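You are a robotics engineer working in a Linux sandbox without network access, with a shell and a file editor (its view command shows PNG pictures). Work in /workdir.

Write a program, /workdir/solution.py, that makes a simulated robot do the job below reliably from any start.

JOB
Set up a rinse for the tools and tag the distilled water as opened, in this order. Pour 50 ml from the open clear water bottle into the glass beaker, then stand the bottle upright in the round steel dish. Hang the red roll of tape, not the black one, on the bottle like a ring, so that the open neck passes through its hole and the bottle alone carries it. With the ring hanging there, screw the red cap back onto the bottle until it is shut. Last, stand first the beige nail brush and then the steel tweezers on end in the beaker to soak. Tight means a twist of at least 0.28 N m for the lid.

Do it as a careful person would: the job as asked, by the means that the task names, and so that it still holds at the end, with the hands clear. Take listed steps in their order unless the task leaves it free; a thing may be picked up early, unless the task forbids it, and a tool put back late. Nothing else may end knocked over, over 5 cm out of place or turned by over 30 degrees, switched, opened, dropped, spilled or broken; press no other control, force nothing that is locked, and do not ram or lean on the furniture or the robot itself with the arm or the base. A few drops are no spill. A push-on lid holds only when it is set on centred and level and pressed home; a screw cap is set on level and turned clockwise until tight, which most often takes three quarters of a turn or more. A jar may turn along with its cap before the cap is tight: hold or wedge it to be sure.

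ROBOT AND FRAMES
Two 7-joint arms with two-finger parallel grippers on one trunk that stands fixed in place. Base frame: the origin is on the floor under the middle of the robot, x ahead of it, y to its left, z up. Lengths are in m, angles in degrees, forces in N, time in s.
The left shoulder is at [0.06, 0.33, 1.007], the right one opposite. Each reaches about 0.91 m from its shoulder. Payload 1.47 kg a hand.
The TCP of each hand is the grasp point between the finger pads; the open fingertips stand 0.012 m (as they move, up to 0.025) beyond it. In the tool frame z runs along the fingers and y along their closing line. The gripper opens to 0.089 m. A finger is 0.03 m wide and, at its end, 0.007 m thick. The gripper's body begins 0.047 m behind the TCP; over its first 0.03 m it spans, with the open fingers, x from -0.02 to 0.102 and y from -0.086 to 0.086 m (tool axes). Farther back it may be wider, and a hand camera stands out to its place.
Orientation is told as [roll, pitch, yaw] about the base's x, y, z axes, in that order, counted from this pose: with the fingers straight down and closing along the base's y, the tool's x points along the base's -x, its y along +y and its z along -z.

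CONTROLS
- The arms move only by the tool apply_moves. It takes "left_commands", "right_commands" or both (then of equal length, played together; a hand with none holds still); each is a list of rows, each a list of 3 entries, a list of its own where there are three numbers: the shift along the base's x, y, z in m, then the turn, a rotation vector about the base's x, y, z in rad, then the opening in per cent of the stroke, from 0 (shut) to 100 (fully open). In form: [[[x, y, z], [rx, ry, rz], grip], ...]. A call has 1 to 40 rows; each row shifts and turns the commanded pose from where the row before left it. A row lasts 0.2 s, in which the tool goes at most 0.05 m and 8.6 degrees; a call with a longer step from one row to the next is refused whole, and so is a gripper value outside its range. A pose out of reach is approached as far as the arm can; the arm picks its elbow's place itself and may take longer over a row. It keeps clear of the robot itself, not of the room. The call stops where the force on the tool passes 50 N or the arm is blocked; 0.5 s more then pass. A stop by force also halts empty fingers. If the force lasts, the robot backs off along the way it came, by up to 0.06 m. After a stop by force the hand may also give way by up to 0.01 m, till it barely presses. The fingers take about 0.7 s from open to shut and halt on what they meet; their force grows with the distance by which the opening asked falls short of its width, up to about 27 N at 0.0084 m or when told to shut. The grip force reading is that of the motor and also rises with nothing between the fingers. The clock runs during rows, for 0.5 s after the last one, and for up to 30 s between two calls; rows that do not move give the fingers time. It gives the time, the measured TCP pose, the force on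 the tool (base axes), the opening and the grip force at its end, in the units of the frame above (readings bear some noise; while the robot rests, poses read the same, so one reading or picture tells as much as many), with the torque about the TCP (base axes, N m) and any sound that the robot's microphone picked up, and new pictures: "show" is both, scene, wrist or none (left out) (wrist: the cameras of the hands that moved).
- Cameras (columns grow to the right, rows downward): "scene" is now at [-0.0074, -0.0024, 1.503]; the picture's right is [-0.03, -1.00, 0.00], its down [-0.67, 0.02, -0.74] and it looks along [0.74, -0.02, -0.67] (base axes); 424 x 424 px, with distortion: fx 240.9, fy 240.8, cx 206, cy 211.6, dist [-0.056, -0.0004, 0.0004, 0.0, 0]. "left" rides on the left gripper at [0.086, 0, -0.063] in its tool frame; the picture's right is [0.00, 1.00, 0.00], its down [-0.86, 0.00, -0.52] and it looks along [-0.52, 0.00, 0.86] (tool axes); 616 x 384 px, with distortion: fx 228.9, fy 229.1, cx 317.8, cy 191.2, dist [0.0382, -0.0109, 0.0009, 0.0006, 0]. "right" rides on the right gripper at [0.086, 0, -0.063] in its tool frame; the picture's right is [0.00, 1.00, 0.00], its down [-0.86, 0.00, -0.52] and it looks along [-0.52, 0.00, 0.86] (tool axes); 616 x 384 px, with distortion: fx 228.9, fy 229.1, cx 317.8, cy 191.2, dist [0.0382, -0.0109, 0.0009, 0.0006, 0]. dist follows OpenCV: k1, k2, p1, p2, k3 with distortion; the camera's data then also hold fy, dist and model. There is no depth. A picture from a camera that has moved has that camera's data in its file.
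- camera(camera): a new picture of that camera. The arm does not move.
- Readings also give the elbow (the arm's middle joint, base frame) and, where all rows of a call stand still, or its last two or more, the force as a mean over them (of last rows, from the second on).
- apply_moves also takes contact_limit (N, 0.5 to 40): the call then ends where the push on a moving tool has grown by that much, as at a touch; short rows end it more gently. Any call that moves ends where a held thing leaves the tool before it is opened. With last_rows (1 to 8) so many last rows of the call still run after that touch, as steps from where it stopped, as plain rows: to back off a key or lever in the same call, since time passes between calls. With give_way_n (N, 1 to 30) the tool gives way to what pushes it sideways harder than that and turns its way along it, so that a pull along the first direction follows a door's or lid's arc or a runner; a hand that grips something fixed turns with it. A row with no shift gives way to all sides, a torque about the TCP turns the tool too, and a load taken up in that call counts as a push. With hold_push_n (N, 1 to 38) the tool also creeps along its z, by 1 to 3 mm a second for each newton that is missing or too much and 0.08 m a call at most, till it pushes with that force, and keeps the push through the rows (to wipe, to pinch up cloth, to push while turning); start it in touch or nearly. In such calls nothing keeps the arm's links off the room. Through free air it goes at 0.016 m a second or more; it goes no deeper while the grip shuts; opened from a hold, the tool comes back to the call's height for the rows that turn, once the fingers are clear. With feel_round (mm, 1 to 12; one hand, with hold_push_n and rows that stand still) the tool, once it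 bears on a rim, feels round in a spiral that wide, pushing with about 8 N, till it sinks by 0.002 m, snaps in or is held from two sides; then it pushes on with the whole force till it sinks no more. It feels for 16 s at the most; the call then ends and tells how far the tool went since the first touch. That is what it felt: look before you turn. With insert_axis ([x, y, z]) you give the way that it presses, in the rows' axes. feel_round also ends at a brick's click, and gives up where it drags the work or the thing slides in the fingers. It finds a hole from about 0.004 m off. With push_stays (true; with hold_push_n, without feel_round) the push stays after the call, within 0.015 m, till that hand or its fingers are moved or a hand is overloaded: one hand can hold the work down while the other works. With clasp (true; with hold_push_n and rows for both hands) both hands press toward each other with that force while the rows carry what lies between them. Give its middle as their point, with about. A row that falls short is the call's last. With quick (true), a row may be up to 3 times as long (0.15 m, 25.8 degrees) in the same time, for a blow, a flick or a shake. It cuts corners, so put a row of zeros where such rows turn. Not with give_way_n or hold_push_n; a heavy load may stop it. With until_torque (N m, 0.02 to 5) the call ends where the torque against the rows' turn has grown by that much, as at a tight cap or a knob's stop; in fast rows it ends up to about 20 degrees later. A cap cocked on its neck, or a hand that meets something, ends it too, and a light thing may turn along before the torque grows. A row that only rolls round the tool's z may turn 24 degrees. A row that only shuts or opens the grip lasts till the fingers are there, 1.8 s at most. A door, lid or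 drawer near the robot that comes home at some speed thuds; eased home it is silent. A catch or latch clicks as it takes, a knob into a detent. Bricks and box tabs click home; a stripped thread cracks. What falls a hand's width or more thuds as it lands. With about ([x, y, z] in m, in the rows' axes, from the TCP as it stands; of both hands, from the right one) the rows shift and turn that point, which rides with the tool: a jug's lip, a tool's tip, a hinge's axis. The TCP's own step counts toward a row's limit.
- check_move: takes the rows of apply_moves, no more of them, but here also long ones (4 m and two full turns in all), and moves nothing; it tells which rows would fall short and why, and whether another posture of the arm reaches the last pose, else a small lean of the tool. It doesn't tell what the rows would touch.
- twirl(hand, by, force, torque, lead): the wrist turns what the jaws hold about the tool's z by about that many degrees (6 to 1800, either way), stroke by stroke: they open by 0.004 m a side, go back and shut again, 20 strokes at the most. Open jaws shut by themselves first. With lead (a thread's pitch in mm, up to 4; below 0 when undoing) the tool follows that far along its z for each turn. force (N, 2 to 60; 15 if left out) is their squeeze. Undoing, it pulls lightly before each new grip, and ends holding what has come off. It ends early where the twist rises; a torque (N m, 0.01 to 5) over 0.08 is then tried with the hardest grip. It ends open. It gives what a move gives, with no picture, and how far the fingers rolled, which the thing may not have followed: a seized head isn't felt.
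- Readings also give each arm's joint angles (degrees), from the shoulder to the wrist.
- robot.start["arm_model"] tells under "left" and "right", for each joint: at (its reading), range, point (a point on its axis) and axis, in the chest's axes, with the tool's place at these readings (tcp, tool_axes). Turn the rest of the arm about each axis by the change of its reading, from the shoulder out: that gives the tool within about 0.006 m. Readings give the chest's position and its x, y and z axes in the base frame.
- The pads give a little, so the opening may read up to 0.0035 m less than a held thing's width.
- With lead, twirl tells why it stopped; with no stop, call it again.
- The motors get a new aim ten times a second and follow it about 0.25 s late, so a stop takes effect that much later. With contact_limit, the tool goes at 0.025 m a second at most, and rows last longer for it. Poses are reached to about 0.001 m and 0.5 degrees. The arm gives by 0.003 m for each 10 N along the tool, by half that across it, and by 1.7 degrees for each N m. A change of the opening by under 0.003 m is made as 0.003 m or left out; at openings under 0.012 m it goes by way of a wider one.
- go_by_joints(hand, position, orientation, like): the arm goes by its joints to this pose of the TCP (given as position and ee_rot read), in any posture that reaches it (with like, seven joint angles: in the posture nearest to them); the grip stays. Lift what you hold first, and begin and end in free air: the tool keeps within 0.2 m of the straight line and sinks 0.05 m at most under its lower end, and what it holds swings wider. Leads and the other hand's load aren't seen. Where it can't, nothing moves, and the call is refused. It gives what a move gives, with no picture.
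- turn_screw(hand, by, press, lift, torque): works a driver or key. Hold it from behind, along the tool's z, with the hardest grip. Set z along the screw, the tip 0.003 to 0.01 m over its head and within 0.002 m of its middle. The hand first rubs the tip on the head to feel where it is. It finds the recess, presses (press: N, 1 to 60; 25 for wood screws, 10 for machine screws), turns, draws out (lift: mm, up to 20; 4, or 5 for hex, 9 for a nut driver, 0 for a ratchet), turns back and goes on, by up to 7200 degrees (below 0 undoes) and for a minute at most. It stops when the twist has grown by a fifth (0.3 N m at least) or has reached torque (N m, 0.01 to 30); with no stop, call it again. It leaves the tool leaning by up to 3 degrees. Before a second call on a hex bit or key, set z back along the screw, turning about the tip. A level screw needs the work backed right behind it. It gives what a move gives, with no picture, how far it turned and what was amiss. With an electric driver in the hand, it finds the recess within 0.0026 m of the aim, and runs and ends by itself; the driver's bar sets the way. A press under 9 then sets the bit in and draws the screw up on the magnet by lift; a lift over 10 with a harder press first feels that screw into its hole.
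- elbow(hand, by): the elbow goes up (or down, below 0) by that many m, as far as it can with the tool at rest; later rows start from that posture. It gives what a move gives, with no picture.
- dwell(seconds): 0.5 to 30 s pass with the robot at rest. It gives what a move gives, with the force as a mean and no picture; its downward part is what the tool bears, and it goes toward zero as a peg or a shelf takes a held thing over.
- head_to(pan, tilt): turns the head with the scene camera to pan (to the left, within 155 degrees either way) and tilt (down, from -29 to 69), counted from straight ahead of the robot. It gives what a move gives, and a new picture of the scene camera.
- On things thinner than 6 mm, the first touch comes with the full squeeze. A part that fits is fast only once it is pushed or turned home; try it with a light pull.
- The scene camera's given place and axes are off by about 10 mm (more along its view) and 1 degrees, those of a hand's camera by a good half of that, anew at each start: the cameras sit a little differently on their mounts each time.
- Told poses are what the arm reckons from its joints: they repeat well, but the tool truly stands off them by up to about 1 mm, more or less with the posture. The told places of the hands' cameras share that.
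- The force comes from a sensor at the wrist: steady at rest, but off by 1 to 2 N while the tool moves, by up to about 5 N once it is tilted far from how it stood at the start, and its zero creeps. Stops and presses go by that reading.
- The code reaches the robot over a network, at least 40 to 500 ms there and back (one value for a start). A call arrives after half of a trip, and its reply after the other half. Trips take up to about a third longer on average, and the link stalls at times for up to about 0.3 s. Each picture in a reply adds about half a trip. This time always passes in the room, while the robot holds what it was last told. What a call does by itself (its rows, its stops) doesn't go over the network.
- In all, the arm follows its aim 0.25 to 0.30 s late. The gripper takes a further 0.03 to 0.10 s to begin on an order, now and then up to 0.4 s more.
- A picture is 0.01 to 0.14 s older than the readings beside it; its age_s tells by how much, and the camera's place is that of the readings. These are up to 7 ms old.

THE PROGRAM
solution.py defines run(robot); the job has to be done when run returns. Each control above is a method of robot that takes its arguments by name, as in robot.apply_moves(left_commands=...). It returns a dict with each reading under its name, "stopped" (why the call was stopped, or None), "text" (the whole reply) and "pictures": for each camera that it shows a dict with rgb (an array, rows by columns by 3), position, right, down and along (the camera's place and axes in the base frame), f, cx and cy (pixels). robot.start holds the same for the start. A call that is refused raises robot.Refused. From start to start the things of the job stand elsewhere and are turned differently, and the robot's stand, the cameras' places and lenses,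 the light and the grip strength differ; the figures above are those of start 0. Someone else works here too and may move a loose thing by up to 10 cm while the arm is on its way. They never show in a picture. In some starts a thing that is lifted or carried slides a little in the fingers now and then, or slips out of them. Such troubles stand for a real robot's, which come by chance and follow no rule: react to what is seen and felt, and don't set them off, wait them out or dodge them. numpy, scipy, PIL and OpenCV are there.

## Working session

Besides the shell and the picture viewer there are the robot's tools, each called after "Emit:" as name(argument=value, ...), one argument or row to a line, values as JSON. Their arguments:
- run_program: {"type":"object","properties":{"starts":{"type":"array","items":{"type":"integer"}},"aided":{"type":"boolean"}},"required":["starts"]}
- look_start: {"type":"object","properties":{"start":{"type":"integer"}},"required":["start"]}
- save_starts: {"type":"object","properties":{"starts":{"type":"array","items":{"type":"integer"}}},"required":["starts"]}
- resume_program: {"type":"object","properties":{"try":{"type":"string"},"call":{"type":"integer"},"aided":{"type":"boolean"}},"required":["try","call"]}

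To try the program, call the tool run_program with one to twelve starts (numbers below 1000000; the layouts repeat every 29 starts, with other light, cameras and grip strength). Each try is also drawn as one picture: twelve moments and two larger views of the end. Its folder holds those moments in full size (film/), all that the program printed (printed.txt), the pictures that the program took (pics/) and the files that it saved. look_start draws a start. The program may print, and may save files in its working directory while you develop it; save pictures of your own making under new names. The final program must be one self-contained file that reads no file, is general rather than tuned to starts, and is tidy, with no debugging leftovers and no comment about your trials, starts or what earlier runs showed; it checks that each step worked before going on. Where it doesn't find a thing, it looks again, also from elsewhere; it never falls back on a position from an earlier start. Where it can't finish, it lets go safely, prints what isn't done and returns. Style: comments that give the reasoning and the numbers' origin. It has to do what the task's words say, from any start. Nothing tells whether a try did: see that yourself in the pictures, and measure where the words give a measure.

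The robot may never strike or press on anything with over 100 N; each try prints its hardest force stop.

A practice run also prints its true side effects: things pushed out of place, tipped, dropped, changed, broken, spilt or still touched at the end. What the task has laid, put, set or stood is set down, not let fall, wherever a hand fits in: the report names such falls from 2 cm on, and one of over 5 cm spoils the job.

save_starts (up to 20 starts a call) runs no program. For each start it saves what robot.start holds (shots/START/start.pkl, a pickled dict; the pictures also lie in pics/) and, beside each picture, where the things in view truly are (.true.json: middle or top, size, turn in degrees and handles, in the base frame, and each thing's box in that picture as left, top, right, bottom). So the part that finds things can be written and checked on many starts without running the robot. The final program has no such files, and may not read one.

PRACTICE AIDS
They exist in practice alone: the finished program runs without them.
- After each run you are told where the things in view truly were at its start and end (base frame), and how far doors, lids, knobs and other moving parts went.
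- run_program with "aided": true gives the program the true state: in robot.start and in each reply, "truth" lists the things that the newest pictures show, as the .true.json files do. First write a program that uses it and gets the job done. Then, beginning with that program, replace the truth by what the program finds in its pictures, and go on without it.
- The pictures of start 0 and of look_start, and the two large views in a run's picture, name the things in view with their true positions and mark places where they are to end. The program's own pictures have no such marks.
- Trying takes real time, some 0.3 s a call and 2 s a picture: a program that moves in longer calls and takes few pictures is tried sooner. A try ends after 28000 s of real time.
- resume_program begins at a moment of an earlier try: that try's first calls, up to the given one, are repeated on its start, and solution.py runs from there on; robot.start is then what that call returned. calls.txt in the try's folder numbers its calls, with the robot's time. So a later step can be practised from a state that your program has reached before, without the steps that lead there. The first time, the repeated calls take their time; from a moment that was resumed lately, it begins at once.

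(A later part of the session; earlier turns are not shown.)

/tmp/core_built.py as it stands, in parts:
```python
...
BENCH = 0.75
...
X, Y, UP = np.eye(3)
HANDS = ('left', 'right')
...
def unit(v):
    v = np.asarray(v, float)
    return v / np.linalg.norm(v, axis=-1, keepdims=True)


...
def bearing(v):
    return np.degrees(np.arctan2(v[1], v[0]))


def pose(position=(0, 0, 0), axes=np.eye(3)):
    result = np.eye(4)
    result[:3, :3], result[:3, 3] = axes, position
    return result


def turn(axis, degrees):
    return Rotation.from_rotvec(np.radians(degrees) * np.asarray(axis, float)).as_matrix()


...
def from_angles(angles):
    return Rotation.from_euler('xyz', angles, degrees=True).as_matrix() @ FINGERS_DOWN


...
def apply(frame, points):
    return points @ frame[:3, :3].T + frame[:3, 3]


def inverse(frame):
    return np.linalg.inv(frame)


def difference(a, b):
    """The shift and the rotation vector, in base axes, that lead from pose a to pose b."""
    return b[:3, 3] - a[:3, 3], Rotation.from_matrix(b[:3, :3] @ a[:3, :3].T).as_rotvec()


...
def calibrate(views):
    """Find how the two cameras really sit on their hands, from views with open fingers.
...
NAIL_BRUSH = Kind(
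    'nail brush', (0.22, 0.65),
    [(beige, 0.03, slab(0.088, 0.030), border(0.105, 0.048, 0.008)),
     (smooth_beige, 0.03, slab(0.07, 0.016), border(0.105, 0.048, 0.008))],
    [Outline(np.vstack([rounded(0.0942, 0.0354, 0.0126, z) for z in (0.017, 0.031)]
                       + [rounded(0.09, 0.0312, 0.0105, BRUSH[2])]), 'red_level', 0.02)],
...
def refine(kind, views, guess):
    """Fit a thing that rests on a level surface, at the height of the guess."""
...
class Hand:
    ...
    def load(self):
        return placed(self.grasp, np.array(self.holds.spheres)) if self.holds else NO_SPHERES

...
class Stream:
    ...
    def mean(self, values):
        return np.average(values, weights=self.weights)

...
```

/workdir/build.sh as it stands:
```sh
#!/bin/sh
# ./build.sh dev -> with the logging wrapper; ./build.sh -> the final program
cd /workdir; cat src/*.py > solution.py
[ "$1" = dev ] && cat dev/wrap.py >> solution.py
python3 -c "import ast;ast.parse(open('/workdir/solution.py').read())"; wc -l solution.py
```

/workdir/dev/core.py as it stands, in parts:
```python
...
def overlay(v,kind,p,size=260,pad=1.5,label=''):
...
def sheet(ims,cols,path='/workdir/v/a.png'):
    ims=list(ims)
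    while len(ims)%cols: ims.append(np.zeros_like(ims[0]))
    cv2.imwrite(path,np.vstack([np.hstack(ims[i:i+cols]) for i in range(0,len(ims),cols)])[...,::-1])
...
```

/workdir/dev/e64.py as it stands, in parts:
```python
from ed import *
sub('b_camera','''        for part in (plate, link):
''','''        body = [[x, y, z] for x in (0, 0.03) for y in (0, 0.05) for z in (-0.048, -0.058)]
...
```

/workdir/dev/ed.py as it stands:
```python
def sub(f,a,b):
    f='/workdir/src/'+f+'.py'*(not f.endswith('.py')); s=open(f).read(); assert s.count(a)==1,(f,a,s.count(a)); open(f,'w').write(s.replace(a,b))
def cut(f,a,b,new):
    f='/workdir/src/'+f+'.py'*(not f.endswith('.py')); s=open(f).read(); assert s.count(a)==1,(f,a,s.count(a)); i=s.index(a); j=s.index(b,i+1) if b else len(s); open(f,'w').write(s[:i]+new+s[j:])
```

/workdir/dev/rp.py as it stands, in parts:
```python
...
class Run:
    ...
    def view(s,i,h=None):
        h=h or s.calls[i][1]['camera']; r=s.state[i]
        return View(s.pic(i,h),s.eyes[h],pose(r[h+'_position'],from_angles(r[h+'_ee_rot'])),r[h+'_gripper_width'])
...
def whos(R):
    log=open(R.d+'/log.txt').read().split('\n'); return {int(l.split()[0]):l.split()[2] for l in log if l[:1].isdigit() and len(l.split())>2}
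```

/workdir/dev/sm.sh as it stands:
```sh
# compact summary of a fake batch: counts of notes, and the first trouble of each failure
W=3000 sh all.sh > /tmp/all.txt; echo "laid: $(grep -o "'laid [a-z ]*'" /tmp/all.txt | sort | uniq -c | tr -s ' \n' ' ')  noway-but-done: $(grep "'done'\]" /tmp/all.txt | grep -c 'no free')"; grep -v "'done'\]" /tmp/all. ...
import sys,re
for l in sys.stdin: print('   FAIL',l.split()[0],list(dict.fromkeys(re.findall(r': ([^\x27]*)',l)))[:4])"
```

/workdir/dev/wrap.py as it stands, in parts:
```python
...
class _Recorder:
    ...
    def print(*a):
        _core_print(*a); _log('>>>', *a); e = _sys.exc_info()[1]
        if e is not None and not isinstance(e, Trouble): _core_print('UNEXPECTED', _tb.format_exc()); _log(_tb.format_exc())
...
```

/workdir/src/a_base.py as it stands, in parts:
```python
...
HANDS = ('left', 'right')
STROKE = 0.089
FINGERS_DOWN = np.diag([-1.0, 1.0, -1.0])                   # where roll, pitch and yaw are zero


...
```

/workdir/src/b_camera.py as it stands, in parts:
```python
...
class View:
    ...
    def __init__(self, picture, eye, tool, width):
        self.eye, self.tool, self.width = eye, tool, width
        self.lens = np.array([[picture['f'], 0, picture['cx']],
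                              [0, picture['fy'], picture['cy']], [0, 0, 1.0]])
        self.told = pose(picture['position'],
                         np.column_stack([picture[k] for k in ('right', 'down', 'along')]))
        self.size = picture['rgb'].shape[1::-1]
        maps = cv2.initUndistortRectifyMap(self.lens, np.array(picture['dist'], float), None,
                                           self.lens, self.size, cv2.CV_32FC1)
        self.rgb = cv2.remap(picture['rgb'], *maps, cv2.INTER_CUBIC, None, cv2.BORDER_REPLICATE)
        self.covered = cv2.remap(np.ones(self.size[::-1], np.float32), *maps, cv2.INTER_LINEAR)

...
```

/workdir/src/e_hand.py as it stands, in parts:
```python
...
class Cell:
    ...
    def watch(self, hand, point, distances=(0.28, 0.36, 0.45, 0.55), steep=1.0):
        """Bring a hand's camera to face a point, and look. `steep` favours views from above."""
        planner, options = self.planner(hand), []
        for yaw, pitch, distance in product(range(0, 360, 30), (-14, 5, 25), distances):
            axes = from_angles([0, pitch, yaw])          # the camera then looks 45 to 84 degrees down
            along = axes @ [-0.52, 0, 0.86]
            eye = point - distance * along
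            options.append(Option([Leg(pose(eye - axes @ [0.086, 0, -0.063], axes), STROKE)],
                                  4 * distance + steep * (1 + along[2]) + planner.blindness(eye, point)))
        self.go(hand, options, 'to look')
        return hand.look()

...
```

```bash
cd /workdir/dev; export OMP_NUM_THREADS=1 OPENBLAS_NUM_THREADS=1; cat > e66.py <<'E'
from ed import *
sub('b_camera','''        self.told = pose(picture['position'],
                         np.column_stack''','''        # Its told place is up to 2 mm at odds with the TCP's, so it is reckoned from that instead.
        self.told = pose(apply(tool, CAMERA_AT),
                         np.column_stack''')
sub('a_base','''STROKE = 0.089
''','''STROKE = 0.089
CAMERA_AT = np.array([0.086, 0, -0.063])                    # in tool axes
''')
sub('e_hand','axes @ [0.086, 0, -0.063]','axes @ CAMERA_AT')
E
PYTHONPATH=. python3 e66.py; grep -n "0.086" ../src/*.py; cat > t155.py <<'E'
from rp import *
runs=[d for d in sorted(glob.glob('/workdir/runs/03[01]*'))][int(sys.argv[1])::2]
_fo=C.finger_outline; _eo=C.edge_offsets; out=[]
for d in runs:
    R=Run(d); M=[]
    for fingers in (1,0):
        for e in R.eyes.values(): e.mount=np.eye(4)
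        V=[R.view(i,h) for i in range(5) for h in HANDS]
        C.edge_offsets=_eo if fingers else (lambda *a:(_eo(*a)[0],0*_eo(*a)[1]))
        calibrate(V); M.append([(inverse(v.tool)@v.camera) for v in V[-2:]])
    for a,b in zip(*M): out.append(np.r_[(a[:3,3]-b[:3,3])*1000,np.degrees(difference(b,a)[1])])
pickle.dump(out,open(f'/tmp/fo{sys.argv[1]}.pkl','wb'))
E
(python3 t155.py 0 & python3 t155.py 1; wait); python3 -c "
import pickle,numpy as np; np.set_printoptions(precision=2,suppress=True)
A=np.array(pickle.load(open('/tmp/fo0.pkl','rb'))+pickle.load(open('/tmp/fo1.pkl','rb'))); print(len(A)); print(A.mean(0),A.std(0)); print(A[::2].mean(0),A[1::2].mean(0))"
```

```text
../src/a_base.py:36:CAMERA_AT = np.array([0.086, 0, -0.063])                    # in tool axes
../src/c_find.py:201:                             [(beige, 0.03, slab(0.086, 0.014, -0.006), border(0.105, 0.056, 0.008)),
48
[ 0.1  -0.68 -0.07 -0.01 -0.01  0.01] [0.5  0.48 0.71 0.04 0.04 0.04]
[ 0.09 -0.75  0.05 -0.02 -0.01  0.01] [ 0.11 -0.6  -0.2   0.   -0.    0.01]
```

```bash
cd /workdir; rm -f runs/*/cal.pkl; export OMP_NUM_THREADS=1 OPENBLAS_NUM_THREADS=1; ./build.sh dev; cd dev; python3 t149.py; (N=1 python3 smoke.py 031_start345 2>&1 | grep -v differs | tail -5 & N=2 python3 smoke.py 031_start350 2>&1 | grep -v differs | tail -5; wait); sh sm.sh 2>&1 | tail -20
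```

```text
2548 solution.py
020_start250 cam [0.093, -0.007, -0.074] x^88 [1,-2 -0° ] [2,-3 -0° ] [4,-5 -0° ]
029_start328 no start 0.65
029_start333 no start 0.64
031_start352 cam [0.082, -0.001, -0.061] x^88 [2,17 17° LOOSE] [3,16 21° ] [3,16 21° ]
poured 50 ml
hang the red tape on the bottle: the left hand did not get there: out of reach
diverged at 132/216: check_move
poured 51 ml
done
laid:  1 'laid bottle' 1 'laid tweezers'   noway-but-done: 0
```

```bash
cd /workdir/dev; export OMP_NUM_THREADS=1 OPENBLAS_NUM_THREADS=1; cat > t156.py <<'E'
from rp import *
out=[]
for d in ('029_start328','029_start333'):
    R=Run(d); W=whos(R); s=min(i for i,w in W.items() if 'soak_brush' in w and 'seize' in w)
    r=R.state[s]; T=pose(r['right_position'],from_angles(r['right_ee_rot']))
    for i0 in [i for i,w in W.items() if i<s and w.endswith('/look')][-2:]:
        v0=R.view(i0)
        P,sp=max((refine(NAIL_BRUSH,[v0],pose([*(T[:3,3]+k*0.04*unit(T[:3,0]*[1,1,0]))[:2],BENCH],turn(UP,bearing(T[:3,0])))) for k in (1,-1,.8,-.8,1.2,-1.2,1.1,-1.1)),key=lambda f:f[1]); print(d,i0,sp)
        out.append(overlay(v0,NAIL_BRUSH,P,380))
sheet(out,4)
E
python3 t156.py; grep -A2 "soak_brush.*close_in/look" ../runs/029_start3{28,33}/log.txt | grep "fit nail"
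```

```text
029_start328 168 1.0
029_start328 170 1.0
029_start333 162 0.9710144927536232
029_start333 164 0.98
../runs/029_start328/log.txt-      fit nail brush 1.00 at (724.1,-510.8,767.0) lean 0.0 d(-2.2,1.8,0.0)
../runs/029_start328/log.txt-      fit nail brush 1.00 at (723.6,-510.9,767.0) lean 0.0 d(-0.5,-0.1,0.0)
../runs/029_start333/log.txt-      fit nail brush 0.97 at (650.3,-320.8,767.0) lean 0.0 d(-0.6,-0.5,-0.0)
../runs/029_start333/log.txt-      fit nail brush 0.98 at (650.1,-320.8,767.0) lean 0.0 d(-0.2,0.1,0.0)
```

View /workdir/v/a.png

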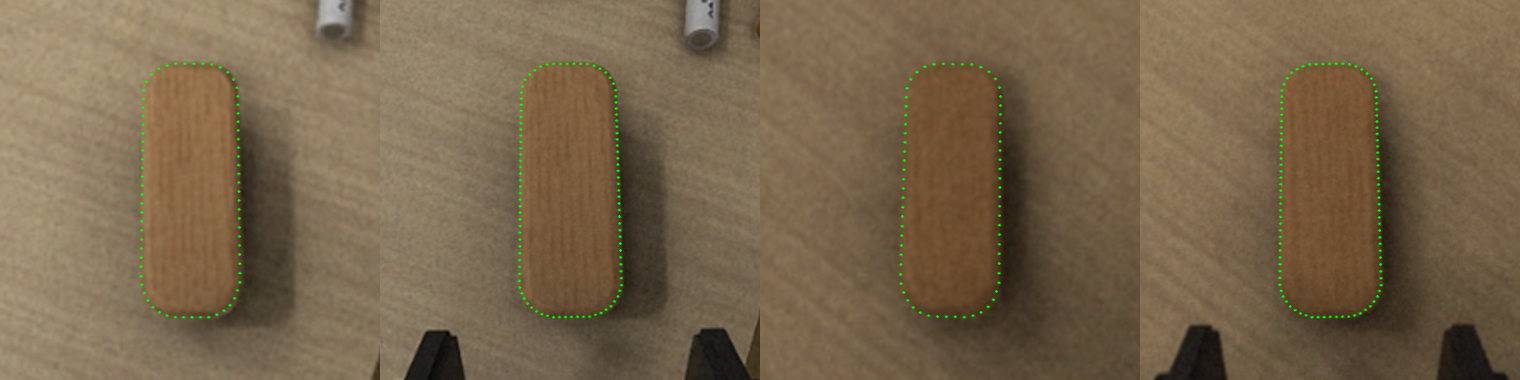

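Emit:
run_program(
  starts=[343,351,352,355,356,357,358,359,360,361,362,363],
)

```text
start 343: the program ran to its end; ended at 380 s after 211 calls; force stops 0; side effects: none; picture: runs/032_start343/film.png
truly, at the start (base frame, m): distilled water bottle middle [0.509, 0.018, 0.871], turned -105.0 degrees; lab beaker middle [0.54, -0.131, 0.797], turned -73.0 degrees; parts dish top [0.615, 0.22, 0.764], turned -90.0 degrees; insulating tape middle [0.492, 0.37, 0.759], turned -152.0 degrees; nail brush middle [0.645, -0.194, 0.767], turned -45.0 degrees; tweezers middle [0.627, -0.362, 0.754], turned -20.0 degrees
truly, at the end (base frame, m): distilled water bottle middle [0.618, 0.22, 0.885], turned -105.0 degrees; lab beaker middle [0.54, -0.131, 0.797], turned -73.0 degrees; parts dish top [0.615, 0.22, 0.764], turned -90.0 degrees; insulating tape middle [0.617, 0.22, 0.976], turned -151.0 degrees; nail brush middle [0.544, -0.123, 0.801], turned 79.0 degrees; beaker top [0.541, -0.133, 0.754], turned -73.0 degrees; tweezers middle [0.537, -0.158, 0.814], turned 80.0 degrees; lid middle [0.618, 0.22, 1.0], turned 170.0 degrees; insulating tape middle [0.575, 0.46, 0.759], turned -90.0 degrees; soldering iron middle [0.773, 0.422, 0.788], turned -90.0 degrees; rechargeable battery middle [0.741, -0.484, 0.757], turned -76.0 degrees; rechargeable battery middle [0.748, -0.406, 0.757], turned -81.0 degrees; rechargeable battery middle [0.762, -0.445, 0.757], turned -98.0 degrees; iron stand middle [0.772, 0.417, 0.773], turned -90.0 degrees; second charger bay spring middle [0.796, -0.356, 0.784], slid to -0.0 (shut 0.0, open 0.004); rechargeable battery middle [0.756, -0.523, 0.757], turned -101.0 degrees
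truly, parts that move: soldering station switch turns from 0 (shut) to 44 (open) degrees: -0 at the start, -0 to -0 on the way, -0 at the end; tester bay spring slides from 0 (shut) to 4 (open) mm: -0 at the start, -0 to -0 on the way, -0 at the end; copy socket lever turns from 0 (shut) to 80 (open) degrees: 0 at the start, 0 to 0 on the way, 0 at the end; copy socket jaw slides from 0 (shut) to 5 (open) mm: 0 at the start, 0 to 0 on the way, 0 at the end; tester dial turns from 0 (shut) to 180 (open) degrees: 0 at the start, 0 to 0 on the way, 0 at the end; second charger bay spring slides from 0 (shut) to 4 (open) mm: -0 at the start, -0 to -0 on the way, -0 at the end; first charger bay spring slides from 0 (shut) to 4 (open) mm: -0 at the start, -0 to -0 on the way, -0 at the end; write button slides from 0 (shut) to 3 (open) mm: -0 at the start, -0 to -0 on the way, -0 at the end
poured 51 ml
done

start 351: the program ran to its end; ended at 400 s after 217 calls; force stops 0; side effects: none; picture: runs/032_start351/film.png
truly, at the start (base frame, m): distilled water bottle middle [0.567, -0.057, 0.871], turned 170.0 degrees; lab beaker middle [0.731, -0.374, 0.797], turned 38.0 degrees; parts dish top [0.665, 0.17, 0.764], turned -90.0 degrees; insulating tape middle [0.558, 0.295, 0.759], turned -77.0 degrees; nail brush middle [0.688, -0.509, 0.767], turned 111.0 degrees; beaker top [0.732, -0.373, 0.754], turned 38.0 degrees; tweezers middle [0.543, -0.176, 0.754], turned 47.0 degrees
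truly, at the end (base frame, m): distilled water bottle middle [0.669, 0.17, 0.885], turned 165.0 degrees; lab beaker middle [0.731, -0.374, 0.797], turned 38.0 degrees; parts dish top [0.665, 0.17, 0.764], turned -90.0 degrees; insulating tape middle [0.669, 0.17, 0.975], turned -15.0 degrees; nail brush middle [0.738, -0.367, 0.801], turned 39.0 degrees; beaker top [0.732, -0.373, 0.754], turned 38.0 degrees; tweezers middle [0.718, -0.376, 0.807], turned -61.0 degrees; lid middle [0.669, 0.17, 0.999], turned 178.0 degrees; insulating tape middle [0.625, 0.41, 0.759], turned -90.0 degrees; soldering iron middle [0.823, 0.372, 0.788], turned -90.0 degrees; rechargeable battery middle [0.798, -0.456, 0.757], turned -81.0 degrees; rechargeable battery middle [0.791, -0.534, 0.757], turned -76.0 degrees; second charger bay spring middle [0.846, -0.406, 0.784], slid to -0.0 (shut 0.0, open 0.004); rechargeable battery middle [0.812, -0.495, 0.757], turned -98.0 degrees; first charger bay spring middle [0.846, -0.364, 0.784], slid to -0.0 (shut 0.0, open 0.004); iron stand middle [0.822, 0.367, 0.773], turned -90.0 degrees
truly, parts that move: soldering station switch turns from 0 (shut) to 44 (open) degrees: -0 at the start, -0 to -0 on the way, -0 at the end; copy socket jaw slides from 0 (shut) to 5 (open) mm: 0 at the start, 0 to 0 on the way, 0 at the end; tester bay spring slides from 0 (shut) to 4 (open) mm: -0 at the start, -0 to -0 on the way, -0 at the end; tester dial turns from 0 (shut) to 180 (open) degrees: 0 at the start, 0 to 0 on the way, 0 at the end; copy socket lever turns from 0 (shut) to 80 (open) degrees: 0 at the start, 0 to 0 on the way, 0 at the end; contact cleaner bottle trigger turns from 0 (shut) to 20 (open) degrees: -0 at the start, -0 to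 -0 on the way, -0 at the end; write button slides from 0 (shut) to 3 (open) mm: -0 at the start, -0 to -0 on the way, -0 at the end; first charger bay spring slides from 0 (shut) to 4 (open) mm: -0 at the start, -0 to -0 on the way, -0 at the end
poured 52 ml
done

start 352: the program ran to its end; ended at 429 s after 244 calls; force stops 0; side effects: none; picture: runs/032_start352/film.png
truly, at the start (base frame, m): distilled water bottle middle [0.565, -0.025, 0.871], turned 39.0 degrees; lab beaker middle [0.638, 0.092, 0.797], turned -173.0 degrees; parts dish top [0.578, 0.284, 0.764], turned 139.0 degrees; insulating tape middle [0.643, 0.546, 0.759], turned -106.0 degrees; nail brush middle [0.589, -0.452, 0.767], turned 150.0 degrees; tweezers middle [0.588, -0.33, 0.754], turned 59.0 degrees
truly, at the end (base frame, m): distilled water bottle middle [0.578, 0.292, 0.885], turned 60.0 degrees; lab beaker middle [0.638, 0.092, 0.797], turned -173.0 degrees; parts dish top [0.578, 0.284, 0.764], turned 139.0 degrees; insulating tape middle [0.578, 0.291, 0.975], turned -90.0 degrees; nail brush middle [0.639, 0.1, 0.801], turned -98.0 degrees; lid middle [0.578, 0.292, 1.0], turned -177.0 degrees; insulating tape middle [0.575, 0.46, 0.759], turned -90.0 degrees; steel parts dish middle [0.578, 0.284, 0.771], turned 139.0 degrees; soldering iron middle [0.773, 0.422, 0.788], turned -90.0 degrees; rechargeable battery middle [0.741, -0.484, 0.757], turned -76.0 degrees; rechargeable battery middle [0.748, -0.406, 0.757], turned -81.0 degrees; rechargeable battery middle [0.762, -0.445, 0.757], turned -98.0 degrees; iron stand middle [0.772, 0.417, 0.773], turned -90.0 degrees; second charger bay spring middle [0.796, -0.356, 0.784], slid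 to -0.0 (shut 0.0, open 0.004); rechargeable battery middle [0.756, -0.523, 0.757], turned -101.0 degrees; first charger bay spring middle [0.796, -0.314, 0.784], slid to -0.0 (shut 0.0, open 0.004)
truly, parts that move: soldering station switch turns from 0 (shut) to 44 (open) degrees: -0 at the start, -0 to -0 on the way, -0 at the end; copy socket jaw slides from 0 (shut) to 5 (open) mm: 0 at the start, 0 to 0 on the way, 0 at the end; tester dial turns from 0 (shut) to 180 (open) degrees: 0 at the start, 0 to 0 on the way, 0 at the end; write button slides from 0 (shut) to 3 (open) mm: -0 at the start, -0 to -0 on the way, -0 at the end; first charger bay spring slides from 0 (shut) to 4 (open) mm: -0 at the start, -0 to -0 on the way, -0 at the end; tester bay spring slides from 0 (shut) to 4 (open) mm: -0 at the start, -0 to -0 on the way, -0 at the end; check button slides from 0 (shut) to 3 (open) mm: -0 at the start, -0 to -0 on the way, -0 at the end; copy socket lever turns from 0 (shut) to 80 (open) degrees: 0 at the start, 0 to 0 on the way, 0 at the end
poured 50 ml
done

start 355: the program ran to its end; ended at 469 s after 227 calls; force stops 0; side effects: none; picture: runs/032_start355/film.png
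truly, at the start (base frame, m): distilled water bottle middle [0.685, 0.06, 0.871], turned -135.0 degrees; lab beaker middle [0.552, -0.054, 0.797], turned -38.0 degrees; parts dish top [0.665, 0.22, 0.764], turned -90.0 degrees; insulating tape middle [0.626, 0.557, 0.759], turned -130.0 degrees; nail brush middle [0.603, -0.191, 0.767], turned 47.0 degrees; tweezers middle [0.556, -0.5, 0.754], turned 53.0 degrees
truly, at the end (base frame, m): distilled water bottle middle [0.665, 0.223, 0.885], turned -165.0 degrees; lab beaker middle [0.552, -0.054, 0.797], turned -38.0 degrees; parts dish top [0.665, 0.22, 0.764], turned -90.0 degrees; insulating tape middle [0.665, 0.223, 0.975], turned -135.0 degrees; nail brush middle [0.555, -0.046, 0.801], turned -108.0 degrees; beaker top [0.553, -0.055, 0.754], turned -38.0 degrees; tweezers middle [0.536, -0.065, 0.809], turned -45.0 degrees; lid middle [0.665, 0.223, 1.0], turned 168.0 degrees; insulating tape middle [0.625, 0.46, 0.759], turned -90.0 degrees; soldering iron middle [0.822, 0.422, 0.788], turned -90.0 degrees; steel parts dish middle [0.665, 0.22, 0.771], turned -90.0 degrees; rechargeable battery middle [0.791, -0.484, 0.757], turned -76.0 degrees; rechargeable battery middle [0.798, -0.406, 0.757], turned -81.0 degrees; rechargeable battery middle [0.812, -0.445, 0.757], turned -98.0 degrees; rechargeable battery middle [0.806, -0.523, 0.757], turned -101.0 degrees; iron stand middle [0.822, 0.418, 0.773], turned -90.0 degrees
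truly, parts that move: soldering station switch turns from 0 (shut) to 44 (open) degrees: -0 at the start, -0 to -0 on the way, -0 at the end; copy socket jaw slides from 0 (shut) to 5 (open) mm: 0 at the start, 0 to 0 on the way, 0 at the end; tester dial turns from 0 (shut) to 180 (open) degrees: 0 at the start, 0 to 0 on the way, 0 at the end; tester bay spring slides from 0 (shut) to 4 (open) mm: -0 at the start, -0 to -0 on the way, -0 at the end; check button slides from 0 (shut) to 3 (open) mm: -0 at the start, -0 to -0 on the way, -0 at the end; write button slides from 0 (shut) to 3 (open) mm: -0 at the start, -0 to -0 on the way, -0 at the end; eraser timer dial turns from 0 (shut) to 270 (open) degrees: 0 at the start, 0 to 0 on the way, 0 at the end; fume fan switch turns from 0 (shut) to 44 (open) degrees: -0 at the start, -0 to -0 on the way, -0 at the end
poured 52 ml
done

start 356: the program ran to its end; ended at 374 s after 191 calls; force stops 0; side effects: none; picture: runs/032_start356/film.png
truly, at the start (base frame, m): distilled water bottle middle [0.681, 0.039, 0.871], turned 18.0 degrees; lab beaker middle [0.64, -0.087, 0.797], turned 5.0 degrees; parts dish top [0.568, 0.272, 0.764], turned 85.0 degrees; insulating tape middle [0.538, 0.565, 0.759], turned -29.0 degrees; nail brush middle [0.68, -0.348, 0.767], turned -157.0 degrees; beaker top [0.642, -0.087, 0.754], turned 5.0 degrees; tweezers middle [0.549, -0.351, 0.754], turned -175.0 degrees; lid middle [0.57, 0.12, 0.761], turned -90.0 degrees
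truly, at the end (base frame, m): distilled water bottle middle [0.572, 0.276, 0.885], turned 49.0 degrees; lab beaker middle [0.64, -0.087, 0.797], turned 5.0 degrees; parts dish top [0.568, 0.272, 0.764], turned 85.0 degrees; insulating tape middle [0.572, 0.275, 0.975], turned -71.0 degrees; nail brush middle [0.642, -0.082, 0.801], turned 91.0 degrees; beaker top [0.642, -0.087, 0.754], turned 5.0 degrees; tweezers middle [0.635, -0.112, 0.814], turned 80.0 degrees; lid middle [0.572, 0.276, 1.0], turned 168.0 degrees; insulating tape middle [0.625, 0.46, 0.759], turned -90.0 degrees; steel parts dish middle [0.568, 0.272, 0.771], turned 85.0 degrees; soldering iron middle [0.822, 0.422, 0.788], turned -90.0 degrees; rechargeable battery middle [0.791, -0.484, 0.757], turned -76.0 degrees; rechargeable battery middle [0.798, -0.406, 0.757], turned -81.0 degrees; rechargeable battery middle [0.812, -0.445, 0.757], turned -98.0 degrees; iron stand middle [0.822, 0.418, 0.773], turned -90.0 degrees; rechargeable battery middle [0.806, -0.523, 0.757], turned -101.0 degrees
truly, parts that move: soldering station switch turns from 0 (shut) to 44 (open) degrees: -0 at the start, -0 to -0 on the way, -0 at the end; copy socket jaw slides from 0 (shut) to 5 (open) mm: 0 at the start, 0 to 0 on the way, 0 at the end; tester dial turns from 0 (shut) to 180 (open) degrees: 0 at the start, 0 to 0 on the way, 0 at the end; tester bay spring slides from 0 (shut) to 4 (open) mm: -0 at the start, -0 to -0 on the way, -0 at the end; eraser timer dial turns from 0 (shut) to 270 (open) degrees: 0 at the start, 0 to 0 on the way, 0 at the end; copy socket lever turns from 0 (shut) to 80 (open) degrees: 0 at the start, 0 to 0 on the way, 0 at the end; write button slides from 0 (shut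) to 3 (open) mm: -0 at the start, -0 to -0 on the way, -0 at the end; temperature dial turns from 0 (shut) to 270 (open) degrees: 0 at the start, 0 to 0 on the way, 0 at the end
poured 49 ml
done

start 357: the program ran to its end; ended at 395 s after 210 calls; force stops 0; side effects: none; picture: runs/032_start357/film.png
truly, at the start (base frame, m): distilled water bottle middle [0.621, -0.031, 0.871], turned -87.0 degrees; lab beaker middle [0.696, -0.131, 0.797], turned -85.0 degrees; parts dish top [0.633, 0.213, 0.764], turned 101.0 degrees; insulating tape middle [0.753, 0.376, 0.759], turned 86.0 degrees; nail brush middle [0.726, -0.51, 0.767], turned -160.0 degrees; beaker top [0.696, -0.133, 0.754], turned -85.0 degrees; tweezers middle [0.615, -0.496, 0.754], turned 120.0 degrees
truly, at the end (base frame, m): distilled water bottle middle [0.633, 0.217, 0.885], turned -65.0 degrees; lab beaker middle [0.696, -0.131, 0.797], turned -85.0 degrees; parts dish top [0.633, 0.213, 0.764], turned 101.0 degrees; insulating tape middle [0.633, 0.217, 0.975], turned 24.0 degrees; nail brush middle [0.698, -0.128, 0.801], turned 80.0 degrees; beaker top [0.696, -0.133, 0.754], turned -85.0 degrees; tweezers middle [0.69, -0.157, 0.814], turned 59.0 degrees; lid middle [0.633, 0.217, 1.0], turned 118.0 degrees; insulating tape middle [0.675, 0.41, 0.759], turned -90.0 degrees; steel parts dish middle [0.633, 0.213, 0.771], turned 101.0 degrees; soldering iron middle [0.873, 0.372, 0.788], turned -90.0 degrees; rechargeable battery middle [0.848, -0.456, 0.757], turned -81.0 degrees
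truly, parts that move: copy socket jaw slides from 0 (shut) to 5 (open) mm: 0 at the start, 0 to 0 on the way, 0 at the end; tester bay spring slides from 0 (shut) to 4 (open) mm: -0 at the start, -0 to -0 on the way, -0 at the end; copy socket lever turns from 0 (shut) to 80 (open) degrees: 0 at the start, 0 to 0 on the way, 0 at the end; tester dial turns from 0 (shut) to 180 (open) degrees: 0 at the start, 0 to 0 on the way, 0 at the end; write button slides from 0 (shut) to 3 (open) mm: -0 at the start, -0 to -0 on the way, -0 at the end; check button slides from 0 (shut) to 3 (open) mm: -0 at the start, -0 to -0 on the way, -0 at the end; eraser timer dial turns from 0 (shut) to 270 (open) degrees: 0 at the start, 0 to 0 on the way, 0 at the end; fume fan switch turns from 0 (shut) to 44 (open) degrees: -0 at the start, -0 to -0 on the way, -0 at the end
poured 51 ml
stand the nail brush in the beaker: the nail brush had been moved
done

start 358: the program ran to its end; ended at 835 s after 431 calls; force stops 0; side effects: none; picture: runs/032_start358/film.png
truly, at the start (base frame, m): distilled water bottle middle [0.645, -0.04, 0.871], turned -133.0 degrees; lab beaker middle [0.686, -0.255, 0.797], turned 112.0 degrees; parts dish top [0.615, 0.17, 0.764], turned -90.0 degrees; insulating tape middle [0.513, 0.524, 0.759], turned -163.0 degrees; nail brush middle [0.501, -0.362, 0.767], turned 159.0 degrees; beaker top [0.685, -0.253, 0.754], turned 112.0 degrees; tweezers middle [0.483, -0.114, 0.754], turned -100.0 degrees
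truly, at the end (base frame, m): distilled water bottle middle [0.616, 0.172, 0.885], turned -134.0 degrees; lab beaker middle [0.686, -0.255, 0.797], turned 112.0 degrees; parts dish top [0.615, 0.17, 0.764], turned -90.0 degrees; insulating tape middle [0.616, 0.172, 0.975], turned 106.0 degrees; nail brush middle [0.692, -0.247, 0.801], turned -131.0 degrees; beaker top [0.685, -0.253, 0.754], turned 112.0 degrees; tweezers middle [0.724, -0.33, 0.754], turned -102.0 degrees; insulating tape middle [0.575, 0.41, 0.759], turned -90.0 degrees; soldering station switch middle [0.837, 0.496, 0.82], turned to -0.0 degrees (shut 0.0, open 44.0); soldering iron middle [0.773, 0.372, 0.788], turned -90.0 degrees; lid middle [0.616, 0.172, 1.0], turned 171.0 degrees; temperature dial middle [0.838, 0.516, 0.781], turned to 0.0 degrees (shut 0.0, open 270.0); rechargeable battery middle [0.748, -0.456, 0.757], turned -81.0 degrees; iron stand middle [0.772, 0.367, 0.773], turned -90.0 degrees; rechargeable battery middle [0.741, -0.534, 0.757], turned -76.0 degrees; first charger bay spring middle [0.796, -0.364, 0.784], slid to -0.0 (shut 0.0, open 0.004)
truly, parts that move: soldering station switch turns from 0 (shut) to 44 (open) degrees: -0 at the start, -0 to -0 on the way, -0 at the end; temperature dial turns from 0 (shut) to 270 (open) degrees: 0 at the start, 0 to 0 on the way, 0 at the end; copy socket jaw slides from 0 (shut) to 5 (open) mm: 0 at the start, 0 to 0 on the way, 0 at the end; write button slides from 0 (shut) to 3 (open) mm: -0 at the start, -0 to -0 on the way, -0 at the end; tester dial turns from 0 (shut) to 180 (open) degrees: 0 at the start, 0 to 0 on the way, 0 at the end; fume fan switch turns from 0 (shut) to 44 (open) degrees: -0 at the start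, -0 to -0 on the way, -0 at the end; second charger bay spring slides from 0 (shut) to 4 (open) mm: -0 at the start, -0 to -0 on the way, -0 at the end; eraser timer dial turns from 0 (shut) to 270 (open) degrees: 0 at the start, 0 to 0 on the way, 0 at the end
poured 51 ml
hang the red tape on the bottle: the red tape slipped out of the fingers
stand the tweezers in the beaker: the tweezers slipped out of the fingers
stand the tweezers in the beaker: found no tweezers anywhere
stand the tweezers in the beaker: found no tweezers anywhere
stand the tweezers in the beaker: found no tweezers anywhere
stand the tweezers in the beaker: found no tweezers anywhere
stand the tweezers in the beaker: found no tweezers anywhere
stand the tweezers in the beaker: found no tweezers anywhere
stand the tweezers in the beaker: found no tweezers anywhere
stand the tweezers in the beaker: found no tweezers anywhere
not done: stand the tweezers in the beaker

start 359: the program ran to its end; ended at 456 s after 215 calls; force stops 0; side effects: none; picture: runs/032_start359/film.png
truly, at the start (base frame, m): distilled water bottle middle [0.637, 0.005, 0.871], turned 38.0 degrees; lab beaker middle [0.71, -0.276, 0.797], turned 122.0 degrees; parts dish top [0.665, 0.22, 0.764], turned -90.0 degrees; insulating tape middle [0.526, 0.463, 0.759], turned 78.0 degrees; nail brush middle [0.612, -0.347, 0.767], turned -85.0 degrees; beaker top [0.709, -0.274, 0.754], turned 122.0 degrees; tweezers middle [0.621, -0.142, 0.754], turned -90.0 degrees
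truly, at the end (base frame, m): distilled water bottle middle [0.664, 0.223, 0.885], turned 45.0 degrees; lab beaker middle [0.71, -0.276, 0.797], turned 122.0 degrees; parts dish top [0.665, 0.22, 0.764], turned -90.0 degrees; insulating tape middle [0.662, 0.223, 0.976], turned 2.0 degrees; nail brush middle [0.713, -0.282, 0.801], turned -59.0 degrees; beaker top [0.709, -0.274, 0.754], turned 122.0 degrees; tweezers middle [0.695, -0.267, 0.808], turned 47.0 degrees; lid middle [0.664, 0.223, 1.0], turned 165.0 degrees; insulating tape middle [0.625, 0.46, 0.759], turned -90.0 degrees; soldering iron middle [0.823, 0.422, 0.788], turned -90.0 degrees; steel parts dish middle [0.665, 0.22, 0.771], turned -90.0 degrees; rechargeable battery middle [0.791, -0.484, 0.757], turned -76.0 degrees; rechargeable battery middle [0.798, -0.406, 0.757], turned -81.0 degrees; rechargeable battery middle [0.812, -0.445, 0.757], turned -98.0 degrees; rechargeable battery middle [0.806, -0.523, 0.757], turned -101.0 degrees; iron stand middle [0.822, 0.417, 0.773], turned -90.0 degrees
truly, parts that move: soldering station switch turns from 0 (shut) to 44 (open) degrees: -0 at the start, -0 to -0 on the way, -0 at the end; copy socket jaw slides from 0 (shut) to 5 (open) mm: 0 at the start, 0 to 0 on the way, 0 at the end; tester dial turns from 0 (shut) to 180 (open) degrees: 0 at the start, 0 to 0 on the way, 0 at the end; tester bay spring slides from 0 (shut) to 4 (open) mm: -0 at the start, -0 to -0 on the way, -0 at the end; write button slides from 0 (shut) to 3 (open) mm: -0 at the start, -0 to -0 on the way, -0 at the end; check button slides from 0 (shut) to 3 (open) mm: -0 at the start, -0 to -0 on the way, -0 at the end; copy socket lever turns from 0 (shut) to 80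 (open) degrees: 0 at the start, 0 to 0 on the way, 0 at the end; eraser timer dial turns from 0 (shut) to 270 (open) degrees: 0 at the start, 0 to 0 on the way, 0 at the end
poured 49 ml
stand the nail brush in the beaker: the nail brush slipped out of the fingers
done

start 360: the program ran to its end; ended at 384 s after 191 calls; force stops 0; side effects: none; picture: runs/032_start360/film.png
truly, at the start (base frame, m): distilled water bottle middle [0.626, 0.013, 0.871], turned -165.0 degrees; lab beaker middle [0.688, -0.101, 0.797], turned -8.0 degrees; parts dish top [0.665, 0.27, 0.764], turned -90.0 degrees; insulating tape middle [0.638, 0.423, 0.759], turned 56.0 degrees; nail brush middle [0.525, -0.089, 0.767], turned 72.0 degrees; beaker top [0.69, -0.101, 0.754], turned -8.0 degrees; tweezers middle [0.562, -0.231, 0.754], turned 94.0 degrees
truly, at the end (base frame, m): distilled water bottle middle [0.668, 0.272, 0.885], turned -166.0 degrees; lab beaker middle [0.688, -0.101, 0.797], turned -8.0 degrees; parts dish top [0.665, 0.27, 0.764], turned -90.0 degrees; insulating tape middle [0.668, 0.271, 0.975], turned 74.0 degrees; nail brush middle [0.696, -0.108, 0.801], turned 139.0 degrees; beaker top [0.69, -0.101, 0.754], turned -8.0 degrees; tweezers middle [0.685, -0.087, 0.808], turned -148.0 degrees; lid middle [0.668, 0.272, 1.0], turned 135.0 degrees; insulating tape middle [0.625, 0.51, 0.759], turned -90.0 degrees; steel parts dish middle [0.665, 0.27, 0.771], turned -90.0 degrees; soldering iron middle [0.822, 0.472, 0.788], turned -90.0 degrees; rechargeable battery middle [0.791, -0.434, 0.757], turned -76.0 degrees; rechargeable battery middle [0.806, -0.473, 0.757], turned -101.0 degrees; rechargeable battery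 middle [0.798, -0.356, 0.757], turned -81.0 degrees; rechargeable battery middle [0.812, -0.395, 0.757], turned -98.0 degrees; iron stand middle [0.822, 0.468, 0.773], turned -90.0 degrees
truly, parts that move: tester dial turns from 0 (shut) to 180 (open) degrees: 0 at the start, 0 to 0 on the way, 0 at the end; copy socket jaw slides from 0 (shut) to 5 (open) mm: 0 at the start, 0 to 0 on the way, 0 at the end; write button slides from 0 (shut) to 3 (open) mm: -0 at the start, -0 to -0 on the way, -0 at the end; copy socket lever turns from 0 (shut) to 80 (open) degrees: 0 at the start, 0 to 0 on the way, 0 at the end; tester bay spring slides from 0 (shut) to 4 (open) mm: -0 at the start, -0 to -0 on the way, -0 at the end; check button slides from 0 (shut) to 3 (open) mm: -0 at the start, -0 to -0 on the way, -0 at the end; fume fan switch turns from 0 (shut) to 44 (open) degrees: -0 at the start, -0 to -0 on the way, -0 at the end; soldering station switch turns from 0 (shut) to 44 (open) degrees: -0 at the start, -0 to -0 on the way, -0 at the end
poured 49 ml
done

start 361: the program ran to its end; ended at 465 s after 228 calls; force stops 0; side effects: none; picture: runs/032_start361/film.png
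truly, at the start (base frame, m): distilled water bottle middle [0.71, 0.019, 0.871], turned 171.0 degrees; lab beaker middle [0.678, -0.155, 0.797], turned 162.0 degrees; parts dish top [0.665, 0.22, 0.764], turned -90.0 degrees; insulating tape middle [0.576, 0.344, 0.759], turned -79.0 degrees; nail brush middle [0.584, -0.398, 0.767], turned -17.0 degrees; beaker top [0.676, -0.154, 0.754], turned 162.0 degrees; tweezers middle [0.581, -0.123, 0.754], turned -81.0 degrees; lid middle [0.57, 0.12, 0.761], turned -90.0 degrees
truly, at the end (base frame, m): distilled water bottle middle [0.667, 0.222, 0.885], turned -167.0 degrees; lab beaker middle [0.678, -0.155, 0.797], turned 162.0 degrees; parts dish top [0.665, 0.22, 0.764], turned -90.0 degrees; insulating tape middle [0.665, 0.223, 0.975], turned 11.0 degrees; nail brush middle [0.679, -0.145, 0.801], turned -115.0 degrees; tweezers middle [0.665, -0.177, 0.814], turned 60.0 degrees; lid middle [0.667, 0.222, 1.0], turned 63.0 degrees; insulating tape middle [0.625, 0.46, 0.759], turned -90.0 degrees; soldering iron middle [0.823, 0.422, 0.788], turned -90.0 degrees; rechargeable battery middle [0.791, -0.484, 0.757], turned -76.0 degrees; steel parts dish middle [0.665, 0.22, 0.771], turned -90.0 degrees; rechargeable battery middle [0.798, -0.406, 0.757], turned -81.0 degrees; rechargeable battery middle [0.812, -0.445, 0.757], turned -98.0 degrees; rechargeable battery middle [0.806, -0.523, 0.757], turned -101.0 degrees; iron stand middle [0.822, 0.417, 0.773], turned -90.0 degrees; second charger bay spring middle [0.846, -0.356, 0.784], slid to -0.0 (shut 0.0, open 0.004)
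truly, parts that move: soldering station switch turns from 0 (shut) to 44 (open) degrees: -0 at the start, -0 to -0 on the way, -0 at the end; copy socket jaw slides from 0 (shut) to 5 (open) mm: 0 at the start, 0 to 0 on the way, 0 at the end; tester dial turns from 0 (shut) to 180 (open) degrees: 0 at the start, 0 to 0 on the way, 0 at the end; tester bay spring slides from 0 (shut) to 4 (open) mm: -0 at the start, -0 to -0 on the way, -0 at the end; check button slides from 0 (shut) to 3 (open) mm: -0 at the start, -0 to -0 on the way, -0 at the end; eraser timer dial turns from 0 (shut) to 270 (open) degrees: 0 at the start, 0 to 0 on the way, 0 at the end; copy socket lever turns from 0 (shut) to 80 (open) degrees: 0 at the start, 0 to 0 on the way, 0 at the end; fume fan switch turns from 0 (shut) to 44 (open) degrees: -0 at the start, -0 to -0 on the way, -0 at the end
poured 49 ml
hang the red tape on the bottle: the red tape had been moved
done

start 362: the program ran to its end; ended at 436 s after 215 calls; force stops 0; side effects: none; picture: runs/032_start362/film.png
truly, at the start (base frame, m): distilled water bottle middle [0.642, 0.099, 0.871], turned -175.0 degrees; lab beaker middle [0.527, 0.069, 0.797], turned 91.0 degrees; parts dish top [0.665, 0.27, 0.764], turned -90.0 degrees; insulating tape middle [0.53, 0.361, 0.759], turned -23.0 degrees; nail brush middle [0.651, -0.319, 0.767], turned 36.0 degrees; tweezers middle [0.69, -0.01, 0.754], turned 0.0 degrees
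truly, at the end (base frame, m): distilled water bottle middle [0.664, 0.273, 0.885], turned -146.0 degrees; lab beaker middle [0.527, 0.069, 0.797], turned 91.0 degrees; parts dish top [0.665, 0.27, 0.764], turned -90.0 degrees; insulating tape middle [0.664, 0.273, 0.975], turned 34.0 degrees; nail brush middle [0.526, 0.079, 0.801], turned -94.0 degrees; beaker top [0.527, 0.071, 0.754], turned 91.0 degrees; lid middle [0.664, 0.273, 1.0], turned 6.0 degrees; insulating tape middle [0.625, 0.51, 0.759], turned -90.0 degrees; steel parts dish middle [0.665, 0.27, 0.771], turned -90.0 degrees; soldering iron middle [0.822, 0.472, 0.788], turned -90.0 degrees; rechargeable battery middle [0.791, -0.434, 0.757], turned -76.0 degrees; rechargeable battery middle [0.806, -0.473, 0.757], turned -101.0 degrees; rechargeable battery middle [0.798, -0.356, 0.757], turned -81.0 degrees; rechargeable battery middle [0.812, -0.395, 0.757], turned -98.0 degrees; iron stand middle [0.822, 0.468, 0.773], turned -90.0 degrees; circuit board middle [0.806, 0.318, 0.76], turned -86.0 degrees
truly, parts that move: copy socket lever turns from 0 (shut) to 80 (open) degrees: 0 at the start, 0 to 0 on the way, 0 at the end; tester dial turns from 0 (shut) to 180 (open) degrees: 0 at the start, 0 to 0 on the way, 0 at the end; copy socket jaw slides from 0 (shut) to 5 (open) mm: 0 at the start, 0 to 0 on the way, 0 at the end; check button slides from 0 (shut) to 3 (open) mm: -0 at the start, -0 to -0 on the way, -0 at the end; eraser timer dial turns from 0 (shut) to 270 (open) degrees: 0 at the start, 0 to 0 on the way, 0 at the end; write button slides from 0 (shut) to 3 (open) mm: -0 at the start, -0 to -0 on the way, -0 at the end; fume fan switch turns from 0 (shut) to 44 (open) degrees: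 -0 at the start, -0 to -0 on the way, -0 at the end; eraser drawer slides from 0 (shut) to 100 (open) mm: 0 at the start, 0 to 0 on the way, 0 at the end
poured 51 ml
done

start 363: the program ran to its end; ended at 430 s after 230 calls; force stops 0; side effects: none; picture: runs/032_start363/film.png
truly, at the start (base frame, m): distilled water bottle middle [0.707, 0.027, 0.871], turned -83.0 degrees; lab beaker middle [0.543, -0.036, 0.797], turned 165.0 degrees; parts dish top [0.591, 0.358, 0.764], turned 177.0 degrees; insulating tape middle [0.536, 0.626, 0.759], turned 53.0 degrees; nail brush middle [0.724, -0.266, 0.767], turned 19.0 degrees; tweezers middle [0.563, -0.223, 0.754], turned 17.0 degrees; lid middle [0.57, 0.17, 0.761], turned -90.0 degrees
truly, at the end (base frame, m): distilled water bottle middle [0.595, 0.361, 0.885], turned -66.0 degrees; lab beaker middle [0.543, -0.036, 0.797], turned 165.0 degrees; parts dish top [0.591, 0.358, 0.764], turned 177.0 degrees; insulating tape middle [0.595, 0.361, 0.975], turned 84.0 degrees; nail brush middle [0.547, -0.029, 0.801], turned -140.0 degrees; beaker top [0.541, -0.035, 0.754], turned 165.0 degrees; tweezers middle [0.536, -0.049, 0.807], turned 143.0 degrees; lid middle [0.595, 0.361, 1.0], turned 142.0 degrees; steel parts dish middle [0.591, 0.358, 0.771], turned 177.0 degrees; insulating tape middle [0.625, 0.51, 0.759], turned -90.0 degrees; rechargeable battery middle [0.791, -0.434, 0.757], turned -76.0 degrees; rechargeable battery middle [0.806, -0.473, 0.757], turned -101.0 degrees; rechargeable battery middle [0.798, -0.356, 0.757], turned -81.0 degrees; rechargeable battery middle [0.812, -0.395, 0.757], turned -98.0 degrees; iron stand middle [0.822, 0.467,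 0.773], turned -90.0 degrees; circuit board middle [0.806, 0.318, 0.76], turned -86.0 degrees
truly, parts that move: tester dial turns from 0 (shut) to 180 (open) degrees: 0 at the start, 0 to 0 on the way, 0 at the end; copy socket jaw slides from 0 (shut) to 5 (open) mm: 0 at the start, 0 to 0 on the way, 0 at the end; write button slides from 0 (shut) to 3 (open) mm: -0 at the start, -0 to -0 on the way, -0 at the end; check button slides from 0 (shut) to 3 (open) mm: -0 at the start, -0 to -0 on the way, -0 at the end; copy socket lever turns from 0 (shut) to 80 (open) degrees: 0 at the start, 0 to 0 on the way, 0 at the end; eraser timer dial turns from 0 (shut) to 270 (open) degrees: 0 at the start, 0 to 0 on the way, 0 at the end; soldering station switch turns from 0 (shut) to 44 (open) degrees: -0 at the start, -0 to -0 on the way, -0 at the end; temperature dial turns from 0 (shut) to 270 (open) degrees: 0 at the start, 0 to 0 on the way, 0 at the end
poured 49 ml
done
```

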